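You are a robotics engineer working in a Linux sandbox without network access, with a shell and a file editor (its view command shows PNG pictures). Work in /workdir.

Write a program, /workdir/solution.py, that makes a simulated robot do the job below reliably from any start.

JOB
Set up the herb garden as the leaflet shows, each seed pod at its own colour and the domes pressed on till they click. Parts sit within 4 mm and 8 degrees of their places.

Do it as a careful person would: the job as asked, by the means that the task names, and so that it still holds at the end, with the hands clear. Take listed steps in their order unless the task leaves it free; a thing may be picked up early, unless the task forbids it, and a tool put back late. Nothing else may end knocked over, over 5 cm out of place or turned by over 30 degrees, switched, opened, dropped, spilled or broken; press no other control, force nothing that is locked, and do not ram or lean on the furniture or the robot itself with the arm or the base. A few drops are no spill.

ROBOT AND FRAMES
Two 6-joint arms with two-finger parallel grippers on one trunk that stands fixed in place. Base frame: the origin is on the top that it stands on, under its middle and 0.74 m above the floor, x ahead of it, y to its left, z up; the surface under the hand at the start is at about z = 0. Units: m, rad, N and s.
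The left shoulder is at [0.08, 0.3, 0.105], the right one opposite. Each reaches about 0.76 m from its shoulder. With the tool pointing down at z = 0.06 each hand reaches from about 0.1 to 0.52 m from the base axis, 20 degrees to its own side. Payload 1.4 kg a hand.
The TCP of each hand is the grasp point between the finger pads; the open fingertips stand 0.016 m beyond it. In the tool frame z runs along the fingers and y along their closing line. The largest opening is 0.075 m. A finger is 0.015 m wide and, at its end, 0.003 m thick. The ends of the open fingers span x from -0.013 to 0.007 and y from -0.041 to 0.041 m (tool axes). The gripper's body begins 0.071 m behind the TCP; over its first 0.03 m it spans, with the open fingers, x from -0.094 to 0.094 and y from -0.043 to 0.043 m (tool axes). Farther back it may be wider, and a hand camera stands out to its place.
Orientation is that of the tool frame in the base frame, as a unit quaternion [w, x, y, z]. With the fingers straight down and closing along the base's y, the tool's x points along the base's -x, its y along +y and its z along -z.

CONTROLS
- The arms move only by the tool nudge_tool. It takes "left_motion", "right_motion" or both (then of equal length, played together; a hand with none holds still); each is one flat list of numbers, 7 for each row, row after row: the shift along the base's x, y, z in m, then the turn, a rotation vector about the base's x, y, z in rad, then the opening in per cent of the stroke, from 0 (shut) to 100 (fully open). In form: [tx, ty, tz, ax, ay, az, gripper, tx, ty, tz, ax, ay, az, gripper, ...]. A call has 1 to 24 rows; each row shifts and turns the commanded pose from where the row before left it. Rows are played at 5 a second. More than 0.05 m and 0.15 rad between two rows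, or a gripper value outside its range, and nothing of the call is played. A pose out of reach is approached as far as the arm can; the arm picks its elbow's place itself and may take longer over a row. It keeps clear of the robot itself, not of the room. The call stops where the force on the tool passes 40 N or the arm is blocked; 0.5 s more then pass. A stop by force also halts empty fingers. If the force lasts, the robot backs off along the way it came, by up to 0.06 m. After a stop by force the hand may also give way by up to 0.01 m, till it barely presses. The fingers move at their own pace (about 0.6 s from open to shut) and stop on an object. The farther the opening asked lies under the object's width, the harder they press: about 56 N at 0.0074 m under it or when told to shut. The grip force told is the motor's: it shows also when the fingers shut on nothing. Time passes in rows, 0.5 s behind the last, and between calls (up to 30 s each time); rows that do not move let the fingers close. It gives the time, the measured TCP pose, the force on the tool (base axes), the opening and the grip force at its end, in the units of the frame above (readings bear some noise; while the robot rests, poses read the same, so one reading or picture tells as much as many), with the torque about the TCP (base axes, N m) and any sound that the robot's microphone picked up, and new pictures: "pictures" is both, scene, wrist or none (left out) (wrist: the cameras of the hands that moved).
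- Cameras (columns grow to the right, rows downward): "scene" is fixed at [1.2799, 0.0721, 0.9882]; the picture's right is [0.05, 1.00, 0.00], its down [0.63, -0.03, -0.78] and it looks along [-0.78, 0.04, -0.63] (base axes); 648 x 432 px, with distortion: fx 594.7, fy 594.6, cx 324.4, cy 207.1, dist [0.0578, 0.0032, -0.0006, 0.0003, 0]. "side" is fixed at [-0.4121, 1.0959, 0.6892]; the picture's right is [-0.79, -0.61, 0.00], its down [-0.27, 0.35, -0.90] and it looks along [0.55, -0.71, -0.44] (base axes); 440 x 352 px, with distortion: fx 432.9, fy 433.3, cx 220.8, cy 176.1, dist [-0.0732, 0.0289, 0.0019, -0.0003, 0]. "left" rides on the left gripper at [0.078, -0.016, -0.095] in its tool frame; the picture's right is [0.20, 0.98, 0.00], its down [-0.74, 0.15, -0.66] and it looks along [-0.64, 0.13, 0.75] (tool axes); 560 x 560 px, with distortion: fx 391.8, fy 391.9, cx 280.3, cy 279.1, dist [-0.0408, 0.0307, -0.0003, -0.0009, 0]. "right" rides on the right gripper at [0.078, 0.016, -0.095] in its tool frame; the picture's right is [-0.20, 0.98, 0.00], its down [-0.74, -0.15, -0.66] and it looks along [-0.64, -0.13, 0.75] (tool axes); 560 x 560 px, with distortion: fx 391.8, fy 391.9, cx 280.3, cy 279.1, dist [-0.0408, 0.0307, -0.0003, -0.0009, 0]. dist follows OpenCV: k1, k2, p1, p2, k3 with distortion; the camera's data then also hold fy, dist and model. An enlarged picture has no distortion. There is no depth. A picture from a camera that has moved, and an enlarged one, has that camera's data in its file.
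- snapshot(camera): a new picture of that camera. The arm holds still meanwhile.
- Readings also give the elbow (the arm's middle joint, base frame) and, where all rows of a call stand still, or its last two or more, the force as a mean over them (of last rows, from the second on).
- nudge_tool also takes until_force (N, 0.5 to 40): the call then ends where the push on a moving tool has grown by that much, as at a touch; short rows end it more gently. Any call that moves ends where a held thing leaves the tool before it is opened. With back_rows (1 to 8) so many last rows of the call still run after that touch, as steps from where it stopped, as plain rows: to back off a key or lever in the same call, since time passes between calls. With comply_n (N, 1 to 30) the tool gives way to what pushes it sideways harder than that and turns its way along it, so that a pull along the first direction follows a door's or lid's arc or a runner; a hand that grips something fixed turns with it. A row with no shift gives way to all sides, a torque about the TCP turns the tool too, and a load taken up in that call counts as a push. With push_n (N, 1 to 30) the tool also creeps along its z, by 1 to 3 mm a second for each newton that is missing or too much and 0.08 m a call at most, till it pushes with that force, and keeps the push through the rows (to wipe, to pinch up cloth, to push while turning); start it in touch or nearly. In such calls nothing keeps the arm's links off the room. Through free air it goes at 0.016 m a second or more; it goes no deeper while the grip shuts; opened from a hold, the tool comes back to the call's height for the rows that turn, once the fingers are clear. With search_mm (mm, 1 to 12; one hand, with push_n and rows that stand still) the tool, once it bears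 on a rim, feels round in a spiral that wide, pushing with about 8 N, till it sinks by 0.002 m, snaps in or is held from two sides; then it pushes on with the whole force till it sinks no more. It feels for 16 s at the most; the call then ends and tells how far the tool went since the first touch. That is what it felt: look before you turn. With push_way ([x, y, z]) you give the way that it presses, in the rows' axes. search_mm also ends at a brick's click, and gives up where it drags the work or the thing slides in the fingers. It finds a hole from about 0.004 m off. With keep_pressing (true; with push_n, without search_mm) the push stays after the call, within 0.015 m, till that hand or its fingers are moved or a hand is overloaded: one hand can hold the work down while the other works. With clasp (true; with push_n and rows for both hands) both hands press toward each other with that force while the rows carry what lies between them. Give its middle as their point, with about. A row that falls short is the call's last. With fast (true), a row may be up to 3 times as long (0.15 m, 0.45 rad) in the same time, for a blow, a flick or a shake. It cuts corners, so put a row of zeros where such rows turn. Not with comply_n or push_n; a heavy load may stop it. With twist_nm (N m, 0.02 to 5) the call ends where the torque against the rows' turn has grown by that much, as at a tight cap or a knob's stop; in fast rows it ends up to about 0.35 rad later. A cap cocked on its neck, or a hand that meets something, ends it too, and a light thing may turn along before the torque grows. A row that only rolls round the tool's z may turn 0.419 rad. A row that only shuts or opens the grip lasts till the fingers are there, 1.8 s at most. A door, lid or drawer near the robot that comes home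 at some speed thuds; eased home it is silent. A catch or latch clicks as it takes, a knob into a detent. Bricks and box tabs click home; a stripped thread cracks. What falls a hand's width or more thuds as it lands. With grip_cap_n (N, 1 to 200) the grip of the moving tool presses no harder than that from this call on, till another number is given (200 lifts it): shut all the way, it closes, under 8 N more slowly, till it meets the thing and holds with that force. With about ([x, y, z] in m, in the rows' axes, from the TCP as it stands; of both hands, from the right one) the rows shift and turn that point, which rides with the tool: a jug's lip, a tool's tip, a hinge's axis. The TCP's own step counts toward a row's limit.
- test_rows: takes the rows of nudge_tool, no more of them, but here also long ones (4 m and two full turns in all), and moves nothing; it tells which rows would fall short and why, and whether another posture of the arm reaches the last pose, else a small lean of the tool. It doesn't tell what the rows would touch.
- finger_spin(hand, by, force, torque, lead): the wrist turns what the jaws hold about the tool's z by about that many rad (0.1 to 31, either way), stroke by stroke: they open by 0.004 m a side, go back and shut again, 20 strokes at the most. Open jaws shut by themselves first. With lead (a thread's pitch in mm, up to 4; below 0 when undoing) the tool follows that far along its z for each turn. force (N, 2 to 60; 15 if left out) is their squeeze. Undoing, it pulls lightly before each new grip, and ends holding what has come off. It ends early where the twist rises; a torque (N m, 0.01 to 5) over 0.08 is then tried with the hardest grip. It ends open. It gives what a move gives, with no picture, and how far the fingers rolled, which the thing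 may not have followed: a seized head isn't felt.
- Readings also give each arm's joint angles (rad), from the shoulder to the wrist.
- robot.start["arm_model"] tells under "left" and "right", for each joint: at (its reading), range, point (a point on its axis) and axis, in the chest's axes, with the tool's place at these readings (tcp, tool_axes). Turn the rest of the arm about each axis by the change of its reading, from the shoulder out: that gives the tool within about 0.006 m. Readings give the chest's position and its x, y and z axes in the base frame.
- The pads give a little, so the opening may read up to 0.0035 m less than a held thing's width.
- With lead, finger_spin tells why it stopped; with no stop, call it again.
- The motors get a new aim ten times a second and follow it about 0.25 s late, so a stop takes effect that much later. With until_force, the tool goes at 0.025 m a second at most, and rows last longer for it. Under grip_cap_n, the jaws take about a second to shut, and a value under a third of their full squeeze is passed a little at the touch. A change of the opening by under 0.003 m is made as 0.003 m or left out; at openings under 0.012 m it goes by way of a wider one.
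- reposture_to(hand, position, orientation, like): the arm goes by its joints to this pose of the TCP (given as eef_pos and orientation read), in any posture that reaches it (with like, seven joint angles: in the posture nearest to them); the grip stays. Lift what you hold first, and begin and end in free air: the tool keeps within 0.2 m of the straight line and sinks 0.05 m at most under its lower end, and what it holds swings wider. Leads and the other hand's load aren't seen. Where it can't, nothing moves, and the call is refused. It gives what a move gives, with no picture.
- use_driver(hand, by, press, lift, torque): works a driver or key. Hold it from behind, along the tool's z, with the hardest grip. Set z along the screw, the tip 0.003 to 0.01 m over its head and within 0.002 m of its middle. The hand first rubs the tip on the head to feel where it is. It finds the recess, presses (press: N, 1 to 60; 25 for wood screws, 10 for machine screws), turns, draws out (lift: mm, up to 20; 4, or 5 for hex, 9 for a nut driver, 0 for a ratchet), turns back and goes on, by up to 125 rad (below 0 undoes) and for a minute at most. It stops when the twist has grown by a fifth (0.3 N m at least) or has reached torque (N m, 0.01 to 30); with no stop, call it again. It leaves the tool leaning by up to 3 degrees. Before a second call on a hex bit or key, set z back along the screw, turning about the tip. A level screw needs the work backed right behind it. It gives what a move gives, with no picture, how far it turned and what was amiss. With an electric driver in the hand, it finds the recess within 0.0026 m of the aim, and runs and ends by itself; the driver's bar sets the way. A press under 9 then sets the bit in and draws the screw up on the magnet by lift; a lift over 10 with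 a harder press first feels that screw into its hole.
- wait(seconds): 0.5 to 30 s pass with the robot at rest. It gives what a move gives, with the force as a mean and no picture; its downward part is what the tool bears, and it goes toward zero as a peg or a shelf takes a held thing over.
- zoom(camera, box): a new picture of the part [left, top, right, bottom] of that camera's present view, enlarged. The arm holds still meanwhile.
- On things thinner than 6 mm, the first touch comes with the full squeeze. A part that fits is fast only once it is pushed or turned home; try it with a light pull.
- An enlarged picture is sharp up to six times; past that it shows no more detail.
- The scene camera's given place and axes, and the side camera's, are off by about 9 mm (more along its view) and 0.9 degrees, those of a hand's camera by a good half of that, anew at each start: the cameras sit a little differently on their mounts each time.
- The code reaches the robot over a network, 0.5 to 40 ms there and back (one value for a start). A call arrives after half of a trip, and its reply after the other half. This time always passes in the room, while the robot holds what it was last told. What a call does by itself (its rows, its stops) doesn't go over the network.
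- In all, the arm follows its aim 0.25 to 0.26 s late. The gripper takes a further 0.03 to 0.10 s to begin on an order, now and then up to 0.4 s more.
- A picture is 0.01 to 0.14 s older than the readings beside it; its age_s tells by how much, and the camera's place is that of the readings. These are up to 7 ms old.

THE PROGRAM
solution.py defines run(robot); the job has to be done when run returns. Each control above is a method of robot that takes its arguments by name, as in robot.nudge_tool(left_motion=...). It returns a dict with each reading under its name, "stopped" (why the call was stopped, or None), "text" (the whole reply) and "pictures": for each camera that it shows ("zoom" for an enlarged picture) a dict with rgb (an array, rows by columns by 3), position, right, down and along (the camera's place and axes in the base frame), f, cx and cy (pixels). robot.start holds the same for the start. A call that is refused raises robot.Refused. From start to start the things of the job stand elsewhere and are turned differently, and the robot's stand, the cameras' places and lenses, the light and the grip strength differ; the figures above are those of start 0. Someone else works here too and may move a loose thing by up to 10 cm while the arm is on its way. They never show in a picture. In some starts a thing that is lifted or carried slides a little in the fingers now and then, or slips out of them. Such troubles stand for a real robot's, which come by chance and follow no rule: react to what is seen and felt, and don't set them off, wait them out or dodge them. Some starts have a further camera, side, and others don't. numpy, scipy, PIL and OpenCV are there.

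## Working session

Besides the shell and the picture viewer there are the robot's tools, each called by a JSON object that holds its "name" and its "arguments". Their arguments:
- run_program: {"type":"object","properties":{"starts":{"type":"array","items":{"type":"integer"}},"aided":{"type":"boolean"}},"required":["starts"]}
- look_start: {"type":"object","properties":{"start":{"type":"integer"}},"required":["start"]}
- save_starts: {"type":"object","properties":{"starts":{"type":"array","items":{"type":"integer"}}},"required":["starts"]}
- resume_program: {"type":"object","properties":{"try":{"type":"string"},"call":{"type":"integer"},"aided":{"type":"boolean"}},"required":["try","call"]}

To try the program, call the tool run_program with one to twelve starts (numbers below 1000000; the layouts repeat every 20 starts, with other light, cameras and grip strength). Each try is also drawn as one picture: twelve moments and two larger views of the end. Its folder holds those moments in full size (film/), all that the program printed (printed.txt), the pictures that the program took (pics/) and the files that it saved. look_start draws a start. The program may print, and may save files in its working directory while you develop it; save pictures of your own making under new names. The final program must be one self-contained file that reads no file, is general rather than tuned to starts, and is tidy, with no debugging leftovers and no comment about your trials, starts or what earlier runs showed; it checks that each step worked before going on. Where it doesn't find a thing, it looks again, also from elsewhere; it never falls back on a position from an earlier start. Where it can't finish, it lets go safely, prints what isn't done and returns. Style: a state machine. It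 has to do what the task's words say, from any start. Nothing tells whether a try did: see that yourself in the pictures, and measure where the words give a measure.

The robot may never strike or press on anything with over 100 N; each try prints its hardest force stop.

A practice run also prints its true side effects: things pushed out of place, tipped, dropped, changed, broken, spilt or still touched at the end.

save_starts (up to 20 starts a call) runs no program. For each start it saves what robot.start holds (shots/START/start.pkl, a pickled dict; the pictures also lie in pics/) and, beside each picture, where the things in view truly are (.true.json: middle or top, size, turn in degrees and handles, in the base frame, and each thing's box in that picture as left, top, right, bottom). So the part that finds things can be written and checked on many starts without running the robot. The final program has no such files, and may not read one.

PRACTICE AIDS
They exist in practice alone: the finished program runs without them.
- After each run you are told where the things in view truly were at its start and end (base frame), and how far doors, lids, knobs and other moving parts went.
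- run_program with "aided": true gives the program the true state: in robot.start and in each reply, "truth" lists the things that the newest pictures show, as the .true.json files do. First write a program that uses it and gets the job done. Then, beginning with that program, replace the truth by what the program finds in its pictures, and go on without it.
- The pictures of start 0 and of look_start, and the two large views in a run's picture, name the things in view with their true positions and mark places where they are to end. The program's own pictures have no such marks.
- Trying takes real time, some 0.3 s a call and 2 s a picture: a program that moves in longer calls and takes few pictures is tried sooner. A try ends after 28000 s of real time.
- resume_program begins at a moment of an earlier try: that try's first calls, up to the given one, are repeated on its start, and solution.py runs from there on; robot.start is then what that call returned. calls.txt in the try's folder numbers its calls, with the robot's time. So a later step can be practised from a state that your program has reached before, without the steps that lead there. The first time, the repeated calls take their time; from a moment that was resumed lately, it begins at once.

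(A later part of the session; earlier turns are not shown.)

```bash
cd /workdir; cat src/d_vision.py; cat dev/x5.py; cat dev/log.py; cat dev/hook.py; cat mk.sh
```

```text
# ----------------------------------------------------------------------------------------------
# Pictures, and fitting shapes to them.

# Red against blue, green against both, the tolerance of these, and the range of log brightness.
COLOURS = {
    "green": (-0.05, 0.69, 0.28, 4.0, 6.0), "purple": (-0.23, -0.58, 0.2, 4.0, 6.0),
    "yellow": (1.25, 0.54, 0.26, 4.2, 6.0), "pink": (0.32, -0.45, 0.18, 4.3, 6.0),
    "blue": (-0.85, 0.08, 0.35, 4.0, 6.0), "white": (0.04, 0.02, 0.2, 4.7, 6.0),
    "slate": (-0.1, 0.01, 0.22, 4.2, 5.35), "black": (-0.02, 0.0, 0.25, 3.0, 4.9),
}
COLOUR_NAMES = [*COLOURS, "label", "not white"]
GRIPPER_GREY = np.array([1.03, 1.01, 0.95])
DIRECTIONS = 8
BLURS = np.array([1.0, 2.0, 4.0, 7.0])
HALF_CONTRAST = 0.035
RANDOM = np.random.default_rng(0)


def tones_of(rgb):
    """Log brightness, red against blue, and green against both."""
    red, green, blue = cv2.split(cv2.GaussianBlur(np.log(rgb.astype(np.float32) + 25), (0, 0), 0.8))
    return np.dstack([(red + green + blue) / 3, 1.3 * (red - blue), 1.5 * green - 0.75 * (red + blue)])


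class View:
    """A picture, the frame of its camera, the gains that undo its colour cast, and the robot's solids at that moment."""

    def __init__(self, picture, camera, balance, robot_solids):
        self.rgb, self.camera, self.balance, self.robot_solids = picture["rgb"], camera, balance, robot_solids
        self.focal = np.array([picture["f"], picture.get("fy", picture["f"])])
        self.centre = np.array([picture["cx"], picture["cy"]])
        self.distortion = np.array(picture.get("dist", np.zeros(5)), float)
        self.size = np.array(self.rgb.shape[1::-1])
        self.tones, self.maps = tones_of(self.rgb), {}

    def project(self, points):
        """Pixels of points that are given in the camera's axes."""
        depth = np.maximum(points[..., 2], MM)
        x, y = np.clip(points[..., 0] / depth, -1.3, 1.3), np.clip(points[..., 1] / depth, -1.3, 1.3)
        k1, k2, p1, p2, k3 = self.distortion
        r = x * x + y * y
        radial = 1 + r * (k1 + r * (k2 + r * k3))
        return np.stack([x * radial + 2 * p1 * x * y + p2 * (r + 2 * x * x),
                         y * radial + p1 * (r + 2 * y * y) + 2 * p2 * x * y], -1) * self.focal + self.centre

    def inside(self, pixels, border=4):
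        return ((pixels > border) & (pixels < self.size - 1 - border)).all(-1)

    def covered(self):
        """Which of every fourth pixel the robot takes up."""
        grid = np.stack(np.meshgrid(*(np.arange(2, n, 4) for n in self.size)), -1)
        camera, slopes = self.camera.pose(), (grid.reshape(-1, 2) - self.centre) / self.focal
        rays = np.column_stack([slopes, np.ones(len(slopes))]) @ camera[:3, :3].T
        ends = camera[:3, 3] + rays * (camera[2, 3] - 0.03) / np.maximum(-rays[:, 2:], 0.05)
        return self.robot_solids.hide(camera[:3, 3], ends, 2 * MM).reshape(grid.shape[:2])

    def shows(self, pixels):
        """Whether these pixels lie in the picture and are not taken up by the robot."""
        column, row = (np.clip(pixels[..., k], 0, self.size[k] - 3).astype(np.int32) // 4 for k in (0, 1))
        return self.inside(pixels) & ~self.covered[row, column]

    def edge_maps(self):
        dx, dy = (cv2.Sobel(self.tones, cv2.CV_32F, *order) / 8 for order in ((1, 0), (0, 1)))
        xx, xy, yy = (dx * dx).sum(2), (dx * dy).sum(2), (dy * dy).sum(2)
        angles = np.arange(DIRECTIONS, dtype=np.float32) * np.pi / DIRECTIONS
        along = [np.sqrt(np.abs(c * c * xx + 2 * c * s * xy + s * s * yy)) for c, s in zip(np.cos(angles), np.sin(angles))]
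        strengths = [np.maximum(along[k] - 1.3 * along[k - DIRECTIONS // 2], 0) for k in range(DIRECTIONS)]
        return [strength / (strength + HALF_CONTRAST) for strength in strengths]

    def colour_maps(self):
        """How well each pixel matches each colour; a strong colour may show deeper or paler than it is listed."""
        (light, a, b), maps = cv2.split(tones_of(np.minimum(self.rgb * self.balance, 255 * self.balance.min()))), []
        for a0, b0, tolerance, low, high in COLOURS.values():
            depth = math.hypot(a0, b0)
            scale = np.maximum(np.hypot(a, b) / depth, 0.75) if depth > 0.4 else 1
            maps.append(np.exp(-((a / scale - a0) ** 2 + (b / scale - b0) ** 2) / (2 * tolerance ** 2))
                        * np.clip(np.minimum(light - low, high - light) / 0.3 + 0.5, 0, 1))
        return maps + [np.max(maps[:len(POD_COLOURS)], axis=0), 1 - maps[COLOUR_NAMES.index("white")]]

    def evidence(self, layers, pixels, blur):
        """From 0 to 1: an edge of some direction, or a colour, near these pixels."""
        blur = BLURS[np.abs(np.log(BLURS / max(blur, 0.1))).argmin()]
        if not self.maps:
            self.maps[0] = [(layer * 255).astype(np.uint8) for layer in self.edge_maps() + self.colour_maps()]
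        if blur not in self.maps:
            disc = cv2.getStructuringElement(cv2.MORPH_ELLIPSE, (2 * int(blur / 2) + 1,) * 2)
            self.maps[blur] = np.array([cv2.GaussianBlur(cv2.dilate(layer, disc), (0, 0), 0.7 * blur)
                                        for layer in self.maps[0]])
        column, row = (np.clip(pixels[..., k] + 0.5, 0, self.size[k] - 1).astype(np.int32) for k in (0, 1))
        return self.maps[blur][layers, row, column] * np.float32(1 / 255)

    def nearest_edges(self, pixels, normals, reach):
        """For each point the offset along its normal to the most likely edge, and how clear that is."""
        span = int(np.ceil(reach)) + 1
        steps = np.arange(-span - 1, span + 2)
        lines = pixels[:, None] + steps[:, None] * normals[:, None]
        tangents = normals[:, None, ::-1] * [1, -1]
        profile = sum(cv2.remap(self.tones, (lines + k * tangents).astype(np.float32), None, cv2.INTER_LINEAR,
                                borderMode=cv2.BORDER_REPLICATE) for k in (-2, 0, 2)) / 3
        slope = np.linalg.norm(profile[:, 2:] - profile[:, :-2], axis=2) / 2
        before, here, after = slope[:, :-2], slope[:, 1:-1], slope[:, 2:]
        clarity = (here >= after) * (here > before) * (here > 0.01) * here / (here + HALF_CONTRAST)
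        offsets = steps[2:-2] + np.clip((before - after) / np.minimum(2 * (before - 2 * here + after), -1e-9), -0.5, 0.5)
        best = np.arange(len(pixels)), (clarity * np.exp(-0.5 * (offsets / (0.6 * reach)) ** 2)).argmax(1)
        return offsets[best], clarity[best]


def direction_layers(tangents):
    return np.round(np.arctan2(-tangents[..., 0], tangents[..., 1]) * DIRECTIONS / np.pi).astype(int) % DIRECTIONS


def colour_layers(shape):
    return DIRECTIONS + np.array([COLOUR_NAMES.index(colour) for colour in shape.colours], int)


class Sight:
    """One thing as one view should show it. slack is how far its picture lies off the filter's pose."""

    def __init__(self, view, thing):
        self.view, self.thing, self.slack = view, thing, np.zeros(6)
        self.shown = self.spots_shown = None

    def relative(self):
        return inverse(self.view.camera.pose()) @ self.thing.frame.pose() @ exp(self.slack)

    def choose_points(self, solids):
        """Notes which points of the shape are in plain view."""
        view, shape, relative = self.view, self.thing.shape, self.relative()
        camera, eye = view.camera.pose(), inverse(relative)[:3, 3]
        points, _, weights = shape.outline(eye)
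        seen = apply(relative, np.vstack([points, shape.spots[:, :3]]))
        shown = np.r_[weights > 0, shape.facing(eye)] & (seen[:, 2] > 0.03) & view.inside(view.project(seen))
        if self.thing.frame.parent is None and not KINDS[self.thing.kind].flat:
            shown[:len(points)] &= points[:, 2] > TRAY_DEPTH
        total = max(weights.sum(), 1e-9)
        if shown.any():
            world = apply(camera @ relative @ exp(-self.slack) @ inverse(relative), seen[shown])
            hidden = solids.hide(camera[:3, 3], world, -0.7 * MM)
            if self.thing.kind != "gripper":
                hidden |= view.robot_solids.hide(camera[:3, 3], apply(camera, seen[shown]), 0.5 * MM)
            shown[shown] = ~hidden
        self.shown, self.spots_shown = np.flatnonzero(shown[:len(points)]), np.flatnonzero(shown[len(points):])
        self.amount = weights[self.shown].sum()
        self.share = self.amount / total

    def project(self):
        """Pixels of the shown edge points and spots, and how they move with a twist of the thing."""
        view, shape, relative = self.view, self.thing.shape, self.relative()
        points, tangents, self.weights = (a[self.shown] for a in shape.outline(inverse(relative)[:3, 3]))
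        count, points = len(points), np.vstack([points, shape.spots[self.spots_shown, :3]])
        seen = apply(relative, points)
        self.pixels = view.project(seen)
        slopes = np.stack([view.project(seen + 1e-5 * axis) - self.pixels for axis in relative[:3, :3].T], -1) / 1e-5
        self.motion = np.concatenate([slopes, np.cross(points[:, None], slopes)], -1)
        tangents = unit(np.einsum("nij,nj->ni", slopes[:count], tangents))
        self.normals = tangents[:, ::-1] * [1, -1]
        self.layers = np.r_[direction_layers(tangents), colour_layers(shape)[self.spots_shown]]
        self.tolerance = np.hypot(0.6, 0.3 * MM * view.focal[0] / np.median(seen[:, 2]))

    def match(self, reach):
        count = len(self.shown)
        self.offsets, self.clarity = self.view.nearest_edges(self.pixels[:count], self.normals, reach * self.tolerance)
        self.rows = np.einsum("ni,nij->nj", self.normals, self.motion[:count])

    def normal_equations(self, step):
        misfit = (self.offsets - self.rows @ step) / self.tolerance
        weights = self.weights * self.clarity / (1 + misfit ** 2) / (1.5 * self.tolerance) ** 2
        return (self.rows.T * weights) @ self.rows, (self.rows.T * weights) @ self.offsets

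    def support(self):
        """From 0 to 1: how well the edges, and how well the colours, are borne out."""
        count = len(self.shown)
        evidence = self.view.evidence(self.layers, self.pixels, 1.0)
        hits = np.exp(-0.5 * (self.offsets / self.tolerance) ** 2) * (self.clarity > 0) * np.minimum(evidence[:count] / 0.3, 1)
        return hits @ self.weights / max(self.weights.sum(), 1e-9), evidence[count:].mean() if len(evidence) > count + 2 else 1.0

    def pixels_of(self, points):
        return self.view.project(apply(self.relative(), points))

    def borne_out(self):
        edges, colours = self.support()
        return edges > 0.62 or (edges > 0.3 and colours > 0.15)


def search(sights, roots):
    """Finds where the sights lie within their doubt; roots turn standard normal numbers into their twists.

    Returns the best such numbers and the directions among them that were searched."""
    view = sights[0].view
    motion = np.concatenate([sight.motion @ root for sight, root in zip(sights, roots)])
    pixels, layers = (np.concatenate([getattr(sight, name) for sight in sights]) for name in ("pixels", "layers"))
    weights = np.concatenate([np.r_[sight.weights, np.ones(len(sight.spots_shown))] for sight in sights])
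    picked = RANDOM.permutation(len(pixels))[:500]
    motion, pixels, layers, weights = motion[picked], pixels[picked], layers[picked], weights[picked] / weights[picked].sum()
    edges, colours = weights * (layers < DIRECTIONS), (layers >= DIRECTIONS) / ((layers >= DIRECTIONS).sum() + 2)
    _, sizes, ways = np.linalg.svd((motion * np.sqrt(weights)[:, None, None]).reshape(-1, motion.shape[2]), full_matrices=False)
    tolerance = np.mean([sight.tolerance for sight in sights])
    count = min(6, int((sizes > 0.6 * tolerance).sum()))
    if not count:
        return np.zeros(motion.shape[2]), ways[:0]
    sizes, ways = sizes[:count], ways[:count]
    motion = (motion @ ways.T).reshape(-1, count).astype(np.float32)
    blur = np.clip(sizes[0] / 4, tolerance, BLURS[-1])
    samples = RANDOM.normal(0, 1.4, (2500 if sizes[0] > 8 * tolerance else 700, count))
    for _ in range(3 + int(np.log(blur / tolerance) / np.log(1.4))):
        moved = pixels.astype(np.float32) + (samples.astype(np.float32) @ motion.T).reshape(len(samples), -1, 2)
        evidence = view.evidence(layers, moved, blur)
        scores = (evidence @ edges) * (1 + evidence @ colours) - 0.003 * (samples ** 2).sum(1)
        best = samples[np.argsort(-scores)[:30]]
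        children = np.repeat(best, 15, 0)
        samples = np.vstack([best, children + RANDOM.normal(size=children.shape) * np.minimum(0.7 * blur / sizes, 0.7)])
        blur = max(blur / 1.4, 0.7 * tolerance)
    return best[0] @ ways, ways


class Fit:
    """Fits things to a view and corrects the filter by those that the picture bears out."""

    SLACK = spread(0.12, 0.12)

    def __init__(self, belief, view, things, others=()):
        self.belief, self.view = belief, view
        self.bystanders = [thing for thing in (*things, *others) if not thing.shape.clear and thing.kind != "gripper"]
        self.prior, self.step = belief.values(), np.zeros(len(belief.cov))
        self.sights = [Sight(view, thing) for thing in things]
        self.seen, self.missed = {}, {}
        self.choose_points()
        if self.sights:
            self.locate()
            self.choose_points()
        for reach in (4, 3):
            self.refine(reach)
        self.drop_unsupported()
        for reach in (3, 2.5):
            self.refine(reach)
        self.seen = {sight.thing: sight for sight in self.sights}
        if self.sights:
            belief.shrink(self.gained)
        else:
            belief.assume(self.prior, 0 * self.step)

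    def support(self, thing):
        return self.seen[thing].support()[0] if thing in self.seen else 0.0

    def tint(self, thing):
        return self.seen[thing].support()[1] if thing in self.seen else 0.0

    def share(self, thing):
        """How much of the thing's outline should be in plain view."""
        sight = self.seen.get(thing) or self.missed.get(thing)
        return sight.share if sight else 0.0

    def lacks(self, thing):
        """Whether the picture should show a thing plainly and does not."""
        return thing in self.missed and self.share(thing) > 0.35 and self.missed[thing].support()[0] < 0.3

    def choose_points(self):
        solids = Solids([(thing.frame.pose(), thing.shape) for thing in self.bystanders])
        for sight in self.sights:
            sight.choose_points(solids)
        self.sights = [sight for sight in self.sights if sight.amount > 12 and sight.share > 0.08]

    def linearised(self):
        jacobian = np.vstack([sight.thing.frame.jacobian_from(self.view.camera) for sight in self.sights])
        reach = self.belief.cov @ jacobian.T
        return jacobian, reach, np.tile(self.SLACK ** 2, len(self.sights))

    def locate(self):
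        """A coarse search: first for all things together, then for each one within what doubt is left."""
        jacobian, reach, _ = self.linearised()
< truncated lines 272-322 >
...extent()
        self.swing = np.hypot(*points[:, :2].T).max()
        self.step = np.clip(self.radius / 8, 6 * MM, 12 * MM)

    def pose(self, place):
        return pose(place[:3], rot(Z, place[3])) @ self.rest

    def score(self, places, shape, blur, edges=True):
        """From 0 to 1 for each place. Every colour of the shape has to be there, and so has its outline."""
        if len(places) > 4000:
            parts = np.array_split(places, len(places) // 4000 + 1)
            return np.concatenate([self.score(part, shape, blur, edges) for part in parts])
        view, turns = self.view, Rotation.from_rotvec(places[:, 3:] * Z).as_matrix()
        axes = (turns @ self.rest[:3, :3]).transpose(0, 2, 1) @ self.camera[:3, :3]
        offsets = apply(inverse(self.camera), places[:, :3] + turns @ self.rest[:3, 3])[:, None]
        eyes = -(offsets @ axes.transpose(0, 2, 1))[:, 0]
        blur *= view.focal[0] / np.median(np.linalg.norm(eyes - self.middle, axis=1))
        layers = colour_layers(shape)
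        groups = (layers[:, None] == np.unique(layers)).astype(float)
        pixels = view.project(shape.spots[:, :3] @ axes + offsets)
        shown = shape.facing(eyes) & view.shows(pixels)
        tint = (((view.evidence(layers, pixels, blur / 2) * shown) @ groups + 0.3) / (shown @ groups + 1)).prod(1)
        if not edges:
            return tint
        points, tangents, weights = shape.outline(eyes)
        seen, tangents = points @ axes + offsets, tangents @ axes
        tangents = tangents[..., :2] * seen[..., 2:] - seen[..., :2] * tangents[..., 2:]
        pixels = view.project(seen)
        shown = weights * view.shows(pixels) / np.maximum(weights.sum(1, keepdims=True), 1e-9)
        outline = (view.evidence(direction_layers(tangents), pixels, blur) * shown).sum(1) / (shown.sum(1) + 0.3)
        return outline * tint ** (0.5 / max(groups.shape[1], 1))

    def places(self, low, high):
        """A grid of the places between two corners that lie in the picture."""
        heights = np.unique(low[2] + (high[2] - low[2]) * np.array([0.2, 0.8]))
        grid = np.stack(np.meshgrid(*(np.arange(low[k], high[k], self.step) for k in (0, 1)), heights), -1).reshape(-1, 3)
        seen = apply(inverse(self.camera), grid + Z * apply(self.rest, self.middle)[2])
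        grid = grid[(seen[:, 2] > 0.05) & self.view.inside(self.view.project(seen))]
        turns = np.arange(0, self.headings, min(1.3 * self.step / self.swing, 30 * DEG)) if self.headings else np.zeros(1)
        return np.column_stack([np.repeat(grid, len(turns), 0), np.tile(turns - self.headings / 2, len(grid))])

    def best(self, low, high, taken, count):
        """The most likely poses between two corners, clear of the solids that are taken, with their scores."""
        places, step = self.places(low, high), self.step
        if not len(places):
            return []
        rough = self.score(places, self.shape.thinned(20), step, edges=not len(self.shape.spots))
        places = places[np.argsort(-rough)[:2500]]
        scale, seeds = np.array([1, 1, 0, self.swing]), []
        for place in places[np.argsort(-self.score(places, self.shape.thinned(70), 0.6 * step))[:400]]:
            apart = all(np.linalg.norm((place - seed) * scale) > 3.5 * step for seed in seeds)
            if apart and taken.distance(apply(self.pose(place), self.middle)[None])[0] > 4 * MM:
                seeds.append(place)
            if len(seeds) == count:
                break
        return [self.polish(seed, low[2], high[2]) for seed in seeds]

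    def polish(self, place, lowest, highest):
        best, score = place[None], 0.0
        scale = np.array([1, 1, 1.3, bool(self.headings) / min(self.swing, 0.1)])
        for size in self.step * np.array([0.7, 0.45, 0.3, 0.2]):
            places = np.repeat(best, 96 // len(best), 0)
            places = np.vstack([best, places + RANDOM.normal(size=places.shape) * size * scale])
            places[:, 2] = np.clip(places[:, 2], lowest, highest)
            scores = self.score(places, self.shape.thinned(130), max(0.7 * size, self.radius / 50))
            best, score = places[np.argsort(-scores)[:6]], scores.max()
        return score, self.pose(best[0])
def extra(job):
    s = job.steps
    job.steps = [s[0], s[2], s[4], s[12]]
    state = State.SURVEY
    while not (state is State.INSERT and job.step.kind == 'dome'):
        P(state.name, job.rig.robot.n); state = job.advance(state)
        if state is State.DONE: return True
    arm, rig, part = job.arm, job.rig, job.part
    def path(n, h, tilt, revs, twist, cycles):
        out = []
        for u in np.linspace(0, 1, n):
            env = min(1, 5 * u + .3, 6 * (1 - u))
            local = pose(np.interp(u, *h) * MM * Z, rot(rot(Z, 2 * np.pi * revs * u) @ X, tilt * DEG * env) @ rot(Z, twist * DEG * np.sin(2 * np.pi * cycles * u)))
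            out.append(arm.joints_for(job.target() @ local @ inverse(part.frame.link.value)))
        return out
    S = dict(twist=lambda: path(23, ((0, .25, 1), (13, 6, 4)), 0, 0, 12, 2),
             rock5=lambda: path(23, ((0, .3, 1), (14, 8, 4)), 5, 2.5, 0, 0),
             plain=lambda: path(3, ((0, 1), (14, 10)), 0, 0, 0, 0),
             both=lambda: path(23, ((0, .3, 1), (14, 8, 4)), 3, 2.5, 10, 1.5))
    res = []
    for k in range(24):
        name = list(S)[k % len(S)]; c = rig.clicks; z0 = (part.frame.link.value[2, 3])
        rig.follow(arm, S[name]()); f1 = arm.force.round()
        rig.lower(arm, job.seating(2 * MM)); h = job.sunk() * 1e3
        res.append((name, round(h, 1))); P('TRIAL', name, '%.1f' % h, f1, arm.force.round(), 'slide %.1f' % ((part.frame.link.value[2, 3] - z0) * 1e3), 'click' * (rig.clicks > c))
        if rig.clicks > c: break
        rig.ease(arm)
        off = log(inverse(job.grasping(0)) @ arm.hand.pose())
        if h < 4.5 and (np.linalg.norm(off[:3]) > 4.5 * MM or np.linalg.norm(off[3:]) > 5 * DEG):
            arm.held = None; part.frame.hang_on(job.base.frame); job.unsettle(part, 1, 1.5)
            rig.open_to(arm, job.plan.grip.width * MM + PLAY); job.look(True)
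            job.servo(lambda: job.grasping(0), job.grasping(0)[:3, 2], PAD, 2 * MM)
            job.grasp()
        rig.withdraw(arm, raised(arm.hand.pose(), 24 * MM - job.height()))
        job.unsettle(part, 1, 1.5); fit = job.look(True)
        if fit.lacks(job.base): P('POT GONE'); break
        rig.settle(arm, job.seating(17 * MM), -Z, part.frame.link.value[:3, 3], 1 * MM)
    for name in S: print(name, [h for n, h in res if n == name])
    return True
# ===== logging wrapper =====
import json
_cfg = CFG
def _hm(T): return np.r_[T[:3, 3] * 1e3, rotvec(T[:3, :3]) / DEG]
def _rep(fit, wanted=()):
    return ' '.join(f"{'' if g is fit.seen else '!'}{t.kind.split()[0]}:{s.support()[0]*100:.0f}/{s.share*10:.0f}{'' if s.support()[1] > .3 else 'c%.0f' % (s.support()[1]*100)}" for g in (fit.seen, fit.missed) for t, s in g.items() if t in wanted or not wanted)
def _draw(fit):
    im = fit.view.rgb.copy()
    for group, c in ((fit.seen, (0, 255, 0)), (fit.missed, (255, 0, 0))):
        for s in group.values():
            for u, n in zip(s.pixels, s.normals):
                t = n[::-1] * [1, -1] * 1.2; cv2.line(im, tuple(((u - t) * 16).round().astype(int)), tuple(((u + t) * 16).round().astype(int)), c, 1, cv2.LINE_AA, 4)
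    return im[::-1, ::-1] if im.shape[0] == im.shape[1] else im
_out = open('log.txt', 'w', buffering=1)
_print = print
def P(*a): _print(' '.join(' '.join(map(str, a)).split()), file=_out)
def print(*a, **k): P(*a); _print(*a, **k)
class Spy2(Spy):
    def __getattr__(s, name):
        def call(**kw):
            try: r = getattr(s.r, name)(**kw)
            except s.Refused as e: P('REFUSED', name, e); raise
            s.n += 1
            if r.get('truth'): s.__dict__['truth'] = r['truth']
            extra = [l for l in r['text'].split('\n') if l and not l.startswith(('left_', 'right_', 'time', 'chest')) and 'joints allow' not in l and 'stops so far' not in l]
            if name not in ('snapshot', 'zoom'):
                opts = {k: v for k, v in kw.items() if not k.endswith('motion')}
                a = 'left' if 'left_motion' in kw else 'right'
                if extra or r['stopped'] or opts: P('#%d' % s.n, ' '.join(f'{k[:6]}={v}' for k, v in opts.items() if k != 'push_way'), ('!! ' if extra else '') + ' '.join(extra)[:160], 'F', np.array(r[a + '_wrist_force']).round().astype(int), 'w %.1f g %.0f' % (r[a + '_width'] * 1e3, r[a + '_grip_force']), 'z %.1f' % (r[a + '_eef_pos'][2] * 1e3))
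            elif r.get('heard'): P('#%d' % s.n, '!! heard', r['heard'])
            return r
        return call
_observe = World.observe
def _obs(self, view, *wanted):
    fit = _observe(self, view, *wanted); j = _job[0]; n = self.rig.robot.n; msg = ''
    try:
        if j.part and j.part in self.things and j.plan and j.step and j.step.base and wanted:
            hand = inverse(j.arm.hand.pose()) @ j.part.frame.pose() @ j.plan.tool
            seat = inverse(j.target()) @ j.part.frame.pose()
            msg = 'hand ' + str(_hm(hand)) + (' seat ' + str(_hm(seat)) if np.hypot(*seat[:2, 3]) < .03 else '')
    except Exception as e: msg = repr(e)
    P('@%d' % n, _rep(fit, wanted), msg)
    if _cfg.get('draw'): cv2.imwrite(f'o{n:04d}.jpg', _draw(fit)[:, :, ::-1], [cv2.IMWRITE_JPEG_QUALITY, 85])
    return fit
World.observe = _obs
_adopt = World.adopt
def _ad(self, thing, parent, local, first, views, resting=None):
    r = _adopt(self, thing, parent, local, first, views, resting)
    if r and _job[0].steps[0].part:
        P('adopt', thing.kind, 'scan' if resting else 'hint', _hm(thing.frame.pose()).round())
        if _cfg.get('draw'):
            st = self.belief.state(); cv2.imwrite(f'a{self.rig.robot.n:04d}_{thing.kind[:4]}.jpg', _draw(self.fit(first, [thing]))[:, :, ::-1]); self.belief.restore(st)
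    return r
World.adopt = _ad
_settle = Rig.settle
def _set(self, arm, tool, onward, point, tolerance):
    F = Rig.follow; ms = []
    def f(s, *a, **k):
        r = F(s, *a, **k); ms.append(np.linalg.norm(np.cross(apply(arm.hand.pose(), point) - apply(tool, point), onward)) * 1e3); return r
    Rig.follow = f
    try: _settle(self, arm, tool, onward, point, tolerance)
    finally: Rig.follow = F; P('settle', np.array(ms))
Rig.settle = _set
_send = Rig.send; _mot = open('mot.txt', 'w', buffering=1)
def _sd(self, arm, commands, **o):
    q0, c0 = arm.joints, arm.command
    try: return _send(self, arm, commands, **o)
    finally: _print(json.dumps(dict(n=self.robot.n, arm=arm.name, by=' '.join(sys._getframe(k).f_code.co_name for k in (3, 4)), o=list(o), q0=q0.round(5).tolist(), c0=c0.round(5).tolist(), c=np.round(commands, 5).tolist(), q=arm.joints.round(5).tolist(), way=arm.way.tolist(), F=arm.force.tolist(), held=arm.held and arm.held.kind, stop=bool(self.reply['stopped']))), file=_mot)
Rig.send = _sd
_job = [None]
def run(robot):
    if _cfg.get('load'):
        job, state, n = pickle.load(open(_cfg['load'], 'rb')); job.rig.robot = Spy2(robot, n); state = State[state]
        for a, b in zip(job.steps, leaflet()): a.seat = b.seat
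        for t in job.world.everything: t.shape = KINDS[t.kind].shape
        for a in job.rig.arms: q = a.joints; a.read(robot.start); a.command = a.command + a.joints - q
    else:
        job, state = Job(Spy2(robot)), State.SURVEY
    if _cfg.get('only'): job.steps = [s for s in job.steps if s.kind in _cfg['only']]
    _job[0] = job; t0 = time.time()
    if 'extra' in globals() and extra(job): return
    while state is not State.DONE:
        n = job.rig.robot.n
        P(f"{state.name} n={n} t={job.rig.reply['time']:.0f} {job.step.kind if state is not State.CHOOSE else ''}", f'!! {type(job.trouble).__name__} {[a.kind for a in job.trouble.args if isinstance(a, Thing)]}' if state is State.RECOVER else '')
        if state.name in _cfg.get('save', ('CHOOSE',)):
            tr, job.trouble = job.trouble, job.trouble and type(job.trouble)(*job.trouble.args)
            pickle.dump((job, state.name, n), open(f'j{n:04d}_{state.name}.pkl', 'wb'))
        if _cfg.get('stop') and state is State.CHOOSE and sum(s.part is not None for s in job.steps) >= _cfg['stop']: state = State.FINISH
        if _cfg.get('limit') and job.step.setbacks >= _cfg['limit'] and not job.arm.held: state = State.FINISH
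        before = state; state = job.advance(state)
        if before is State.SURVEY: P(' | '.join(f"{t.kind} {np.r_[t.frame.pose()[:3, 3] * 1e3, heading(t.frame.pose()) / DEG].round().astype(int)}" for t in job.world.things))
        if state is State.REACH:
            a, b = job.part.frame.pose() @ job.plan.tool, job.plan.goal @ job.plan.tool
            P(f"plan {job.arm.name} {'' if job.base else 'STAGE'} cost {job.plan.cost:.1f} tilt {np.arccos(-a[2,2])/DEG:.0f} az {np.arctan2(-a[1,0],-a[0,0])/DEG:.0f}>{np.arctan2(-b[1,0],-b[0,0])/DEG:.0f} {job.plan.grip.point} from {(job.part.frame.pose()[:3,3]*1e3).round()}")
    P('labels', job.world.label_votes.round().astype(int).tolist())
    P('real', round(time.time() - t0))


# ===== development hooks =====
import pickle, sys, types, time, os
np.set_printoptions(precision=1, suppress=True, linewidth=190)
U6 = np.array([1e3] * 3 + [57.3] * 3)
_m = sys.modules['sol'] = types.ModuleType('sol')
for _k, _v in list(globals().items()):
    if isinstance(_v, type) and _v.__module__ == Rig.__module__ and _k != 'Rig':
        setattr(_m, _k, _v); _v.__module__ = 'sol'
_m.Rig = Rig; Rig.__module__ = 'sol'
View.__getstate__ = lambda s: {**s.__dict__, 'maps': {}, 'tones': None, 'rgb': s.rgb if s.camera else s.rgb.shape}
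def _setstate(s, d):
    s.__dict__.update(d); s.rgb = np.zeros(s.rgb, np.uint8) if isinstance(s.rgb, tuple) else s.rgb; View.__init__(s, dict(rgb=s.rgb, f=s.focal[0], fy=s.focal[1], cx=s.centre[0], cy=s.centre[1], dist=s.distortion), s.camera, getattr(s, 'balance', np.ones(3)), s.robot_solids)
View.__setstate__ = _setstate
Rig.__getstate__ = lambda s: {**s.__dict__, 'robot': None, 'reply': {k: v for k, v in s.reply.items() if k != 'pictures'}}
class Spy:
    def __init__(s, robot, n=0): s.r, s.n, s.start, s.Refused = robot, n, robot.start, robot.Refused
    def __getattr__(s, name):
        def call(**kw):
            r = getattr(s.r, name)(**kw); s.n += 1
            if name not in ('snapshot', 'zoom'):
                extra = [l for l in r['text'].split('\n') if not l.startswith(('left_', 'right_', 'time', 'chest')) and 'joints allow' not in l]
                if extra or r['stopped']: print('   !!', s.n, r['stopped'], extra, {k: v for k, v in r.items() if not k.startswith(('left_', 'right_', 'time', 'chest', 'text', 'pictures', 'stopped', 'truth')) and 'joints allow' not in k})
            return r
        return call
#!/bin/bash
# usage: mk.sh 'dict(...)' [extra.py]
cd /workdir
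{ cat src/*.py dev/hook.py; sed "s|^_cfg = CFG|_cfg = $1|" dev/log.py; [ -n "$2" ] && cat $2; } > solution.py
python -c "import ast;ast.parse(open('solution.py').read())"
```

```bash
cd /workdir; cat src/a_geometry.py src/c_filter.py
```

```text
"""Sets up the herb garden as its leaflet shows.

The parts are found and followed by fitting their outlines to the pictures. A Kalman filter keeps
their poses together with the errors of the arms and cameras. A state machine (Job) takes the parts
in the leaflet's order, checks every step in the pictures, and repeats or looks again where needed.
"""
import contextlib
import copy
import functools
import itertools
import math
from dataclasses import dataclass
from enum import Enum, auto

import cv2
import numpy as np
from scipy.optimize import linear_sum_assignment
from scipy.spatial import ConvexHull
from scipy.spatial.transform import Rotation

MM = 0.001
DEG = np.pi / 180
X, Y, Z = np.eye(3)


# ----------------------------------------------------------------------------------------------
# Poses: 4x4 matrices. Twists: a shift and a rotation vector.

def unit(v):
    v = np.asarray(v, float)
    return v / np.maximum(np.linalg.norm(v, axis=-1, keepdims=True), 1e-12)


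def skew(v):
    return np.array([[0, -v[2], v[1]], [v[2], 0, -v[0]], [-v[1], v[0], 0]])


def rot(axis, angle):
    k = skew(axis)
    return np.eye(3) + np.sin(angle) * k + (1 - np.cos(angle)) * k @ k


def rotvec(rotation):
    return Rotation.from_matrix(rotation).as_rotvec()


def pose(position=(0, 0, 0), rotation=np.eye(3)):
    result = np.eye(4)
    result[:3, :3], result[:3, 3] = rotation, position
    return result


def inverse(t):
    return pose(-t[:3, :3].T @ t[:3, 3], t[:3, :3].T)


def apply(t, points):
    return np.asarray(points) @ t[:3, :3].T + t[:3, 3]


def raised(t, height):
    return pose(height * Z) @ t


def heading(t):
    return np.arctan2(t[1, 0] - t[0, 1], t[0, 0] + t[1, 1])


def lean(t):
    return np.arccos(np.clip(t[2, 2], -1, 1))


def screw(turn):
    angle, k = max(np.linalg.norm(turn), 1e-4), skew(turn)
    return np.eye(3) + (1 - np.cos(angle)) / angle ** 2 * k + (angle - np.sin(angle)) / angle ** 3 * k @ k


def exp(twist):
    return pose(screw(twist[3:]) @ twist[:3], Rotation.from_rotvec(twist[3:]).as_matrix())


def log(t):
    turn = rotvec(t[:3, :3])
    return np.r_[np.linalg.solve(screw(turn), t[:3, 3]), turn]


def adjoint(t):
    result = np.zeros((6, 6))
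    result[:3, :3] = result[3:, 3:] = t[:3, :3]
    result[:3, 3:] = skew(t[:3, 3]) @ t[:3, :3]
    return result


def spread(shift_mm, turn_deg):
    """Standard deviations of a twist."""
    return np.r_[np.broadcast_to(shift_mm, 3) * MM, np.broadcast_to(turn_deg, 3) * DEG]


# ----------------------------------------------------------------------------------------------
# Kinematics of an arm, in the frame of its own foot. side is +1 for the left arm, -1 for the right.

SIDES = {"left": 1, "right": -1}
SHOULDER = np.array([0.02, 0, 0.105])
UPPER_ARM, FOREARM, WRIST = 0.264, np.array([0.245, 0, 0.06]), 0.074
TOOL = np.array([0.044, 0, 0.1663])
DOWN = np.diag([-1.0, 1, -1])
JOINTS_LOW = np.array([-2.583, -1.536, 0.49, -1.536, 0.035, -2.059])
JOINTS_HIGH = np.array([3.019, 2.059, 2.52, 1.536, 3.107, 2.059])


def foot(side):
    return pose((0.06, 0.3 * side, 0))


def forward(side, q):
    """The tool's pose, a point on each joint's axis, and the axes."""
    swing = rot(Z, -side * q[0])
    shoulder = swing @ SHOULDER
    elbow = shoulder + swing @ rot(Y, q[1]) @ Z * UPPER_ARM
    wrist = elbow + swing @ rot(Y, q[1] + q[2] - np.pi / 2) @ FOREARM
    pitch = swing @ rot(Y, q[1] + q[2] + q[3] - np.pi)
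    knuckle = wrist - pitch @ Z * WRIST
    tool = pitch @ rot(X, side * (q[4] - np.pi / 2)) @ rot(Z, side * q[5]) @ DOWN
    points = np.array([np.zeros(3), shoulder, elbow, wrist, knuckle, knuckle])
    axes = np.array([-side * Z, swing @ Y, swing @ Y, swing @ Y, side * pitch @ X, -side * tool @ Z])
    return pose(knuckle + tool @ TOOL, tool), points, axes


def joint_twists(side, q):
    _, points, axes = forward(side, q)
    return np.hstack([np.cross(points, axes), axes]).T


def tool_slopes(side, q):
    """How the tool's position changes with each joint."""
    return (adjoint(pose(-forward(side, q)[0][:3, 3])) @ joint_twists(side, q))[:3]


def backward(side, tool):
    """The joint angles for a pose of the tool, or None if it is too far."""
    knuckle = tool[:3, 3] - tool[:3, :3] @ TOOL
    swing = np.arctan2(knuckle[1], knuckle[0])
    m = rot(Z, -swing) @ tool[:3, :3] @ DOWN
    pitch = np.arctan2(m[0, 2], m[2, 2])
    out = np.hypot(*knuckle[:2]) - SHOULDER[0] + WRIST * np.sin(pitch)
    up = knuckle[2] - SHOULDER[2] + WRIST * np.cos(pitch)
    a, b, d = UPPER_ARM, np.linalg.norm(FOREARM), np.hypot(out, up)
    if not 0.05 < d < a + b:
        return None
    shoulder = np.arctan2(out, up) - np.arccos((a * a + d * d - b * b) / (2 * a * d))
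    elbow = np.pi - np.arccos((a * a + b * b - d * d) / (2 * a * b)) + np.arctan2(FOREARM[2], FOREARM[0])
    return np.array([-side * swing, shoulder, elbow, pitch + np.pi - shoulder - elbow,
                     np.pi / 2 - side * np.arcsin(m[1, 2]), side * np.arctan2(m[1, 0], m[1, 1])])


def margin(q):
    """How far the joints stay from their limits."""
    return -1.0 if q is None else min((q - JOINTS_LOW).min(), (JOINTS_HIGH - q).min())


def pointing(azimuth, tilt):
    """The tool's rotation with the fingers tilted from straight down toward an azimuth."""
    return rot(Z, azimuth) @ rot(Y, -tilt) @ DOWN


# ----------------------------------------------------------------------------------------------
# What is believed about the world: a tree of frames whose links are unknowns of one Kalman filter.

class Unknown:
    """Six uncertain numbers: a pose, or the offsets of an arm's joints."""

    def __init__(self, value):
        self.value = value

    def corrected(self, value, step):
        self.value = value + step if value.ndim == 1 else value @ exp(step)


class Filter:
    def __init__(self):
        self.unknowns, self.cov = [], np.zeros((0, 0))

    def slot(self, unknown):
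        start = 6 * self.unknowns.index(unknown)
        return slice(start, start + 6)

    def add(self, value, sigma):
        self.unknowns.append(Unknown(value))
        self.cov = np.pad(self.cov, (0, 6))
        self.loosen(self.unknowns[-1], sigma)
        return self.unknowns[-1]

    def remove(self, unknown):
        slot = self.slot(unknown)
        self.cov = np.delete(np.delete(self.cov, slot, 0), slot, 1)
        self.unknowns.remove(unknown)

    def loosen(self, unknown, sigma, keep=1.0):
        """Adds doubt to an unknown; keep below 1 also forgets part of what was learnt about it."""
        slot = self.slot(unknown)
        self.cov[slot] *= keep
        self.cov[:, slot] *= keep
        self.cov[slot, slot] += np.diag(np.square(sigma))

    def values(self):
        return [unknown.value for unknown in self.unknowns]

    def state(self):
        return self.values(), self.cov.copy()

    def restore(self, state):
        self.assume(state[0], np.zeros(len(state[1])))
        self.cov = state[1].copy()

    def assume(self, values, step):
        for unknown, value, part in zip(self.unknowns, values, step.reshape(-1, 6)):
            unknown.corrected(value, part)

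    def measure(self, jacobian, residual, sigma):
        reach = self.cov @ jacobian.T
        gain = reach @ np.linalg.inv(jacobian @ reach + np.diag(np.square(sigma)))
        self.assume(self.values(), gain @ residual)
        self.shrink(gain @ reach.T)

    def shrink(self, amount):
        self.cov = self.cov - (amount + amount.T) / 2


class Frame:
    """A pose that hangs on its parent's by an unknown."""

    def __init__(self, belief, parent, link):
        self.belief, self.parent, self.link = belief, parent, link

    def parent_pose(self):
        return self.parent.pose() if self.parent else np.eye(4)

    def pose(self):
        return self.parent_pose() @ self.link.value

    def twists(self):
        return adjoint(self.pose())

    def jacobian(self):
        """How the pose moves, as a twist in the world, with the filter's unknowns."""
        result = self.parent.jacobian() if self.parent else np.zeros((6, len(self.belief.cov)))
        result[:, self.belief.slot(self.link)] += self.twists()
        return result

    def jacobian_from(self, other):
        """How the pose moves relative to another frame, as a twist in its own axes."""
        return adjoint(inverse(self.pose())) @ (self.jacobian() - (other.jacobian() if other else 0))

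    def hang_on(self, parent):
        """Changes the parent and leaves the pose and all that is known about it as they are."""
        belief, slot, rows = self.belief, self.belief.slot(self.link), self.jacobian_from(parent)
        belief.cov[slot] = rows @ belief.cov
        belief.cov[:, slot] = belief.cov @ rows.T
        place, self.parent = self.pose(), parent
        self.link.value = inverse(self.parent_pose()) @ place

    def put(self, parent, local, sigma):
        """Starts anew at a pose relative to a parent."""
        self.parent, self.link.value = parent, local
        self.belief.loosen(self.link, sigma, keep=0.0)

    def pin(self, other, local, sigma, axes=np.eye(4)):
        """Takes it as measured that the pose relative to another frame is this one; axes lead to those of sigma."""
        relative = inverse(other.pose()) @ self.pose() if other else self.pose()
        self.belief.measure(adjoint(axes) @ self.jacobian_from(other), adjoint(axes) @ log(inverse(relative) @ local), sigma)

    def hangs_on(self, other):
        return self is other or (self.parent is not None and self.parent.hangs_on(other))


class JointFrame(Frame):
    """The tool on an arm's foot, at joint readings that are off by unknown offsets."""

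    def __init__(self, belief, parent, link, side, joints):
        super().__init__(belief, parent, link)
        self.side, self.joints = side, joints

    def pose(self):
        return self.parent_pose() @ forward(self.side, self.joints + self.link.value)[0]

    def twists(self):
        return adjoint(self.parent_pose()) @ joint_twists(self.side, self.joints + self.link.value)


@dataclass(eq=False)
class Thing:
    kind: str
    shape: Shape
    frame: Frame
    found: bool = False

    def points(self):
        return apply(self.frame.pose(), self.shape.points())

    def middle(self):
        return apply(self.frame.pose(), self.shape.extent()[0])


class Solids:
    """Convex solids in the world, for lines of sight and for clearance."""

    def __init__(self, placed_shapes):
        solids = [planes @ inverse(place) for place, shape in placed_shapes for planes in shape.solids]
        solids = solids or [np.array([[0, 0, 1.0, 1.0]])]
        self.planes = np.vstack(solids)
        self.starts = np.cumsum([0] + [len(planes) for planes in solids[:-1]])

    def heights(self, points):
        return points @ self.planes[:, :3].T + self.planes[:, 3]

    def distance(self, points):
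        return np.maximum.reduceat(self.heights(points), self.starts, axis=1).min(1)

    def hide(self, eye, points, grown):
        """Whether the solids, grown by so much, lie between the eye and each point."""
        height = self.heights(points) - grown
        slope = self.heights(eye) - grown - height
        crossing = -height / np.where(np.abs(slope) < 1e-12, 1e-12, slope)
        enter = np.maximum.reduceat(np.where(slope < 0, crossing, 0), self.starts, axis=1)
        leave = np.minimum.reduceat(np.where(slope < 0, 1, crossing), self.starts, axis=1)
        return (np.maximum(enter, 0) < np.minimum(leave, 1)).any(1)
```

```bash
cd /workdir; ls runs | tail -20; grep -n "dome" runs/026_start9/log.txt | grep -v "^[0-9]*:@" | cut -c1-200 | head -90
```

```text
023_start14
024_start1
024_start10
024_start2
024_start4
024_start5
024_start6
025_start0
025_start15
025_start16
025_start9
026_start0
026_start15
026_start17
026_start18
026_start19
026_start9
027_start0
027_start15
027_start17
2:green pod [ 309 -162 4 1] | purple pod [308 -37 5 1] | yellow pod [ 310 -224 4 0] | pink pod [309 -99 5 0] | gauge [ 465 -144 3 0] | pump [464 -54 15 1] | pot [385 -37 4 0] | pot [ 386 -161 4 0] | p
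363:REACH n=509 t=855 dome
366:GRASP n=514 t=862 dome
370:CARRY n=519 t=867 dome
371:ALIGN n=522 t=876 dome
378:INSERT n=533 t=890 dome
383:RELEASE n=538 t=900 dome
384:CHECK n=541 t=904 dome
386:PRESS n=542 t=904 dome
393:CHECK n=555 t=927 dome
397:REACH n=556 t=927 dome
400:GRASP n=562 t=938 dome
404:CARRY n=567 t=943 dome
405:ALIGN n=571 t=953 dome
408:INSERT n=574 t=955 dome
413:RELEASE n=579 t=964 dome
414:CHECK n=582 t=970 dome
416:PRESS n=583 t=970 dome
423:CHECK n=595 t=990 dome
426:FIND n=596 t=990 dome
428:adopt dome scan [236. -45. 13. 0. 0. -0.]
429:adopt dome scan [247. 152. 105. -3. 87. 3.]
434:REACH n=604 t=1013 dome
437:GRASP n=609 t=1022 dome
441:CARRY n=614 t=1027 dome
442:ALIGN n=617 t=1034 dome
447:INSERT n=623 t=1040 dome
454:RELEASE n=631 t=1056 dome
455:CHECK n=634 t=1060 dome
457:PRESS n=635 t=1060 dome
465:CHECK n=649 t=1093 dome
468:FIND n=650 t=1093 dome
470:adopt dome scan [251. 72. 43. -3. 90. 3.]
473:adopt dome scan [247. 95. 99. -5. 91. 5.]
477:adopt dome scan [431. 161. 36. -84. 60. 82.]
481:adopt dome scan [532. 104. 37. 67. 73. -64.]
485:REACH n=684 t=1214 dome
487:RECOVER n=691 t=1232 dome !! Unseen ['dome']
488:FIND n=695 t=1238 dome
497:adopt dome hint [532. 106. 46. 60. 84. -50.]
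499:FIND n=724 t=1328 dome
504:adopt dome scan [559. 115. 38. 64. 73. -63.]
508:REACH n=742 t=1390 dome
518:RECOVER n=762 t=1429 dome !! Blocked []
519:FIND n=763 t=1430 dome
523:adopt dome hint [571. 131. 28. 65. 78. -60.]
526:REACH n=776 t=1472 dome
529:RECOVER n=781 t=1482 dome !! Blocked []
530:FIND n=785 t=1487 dome
533:FIND n=790 t=1504 dome
534:Not done: dome, post, lamp
```

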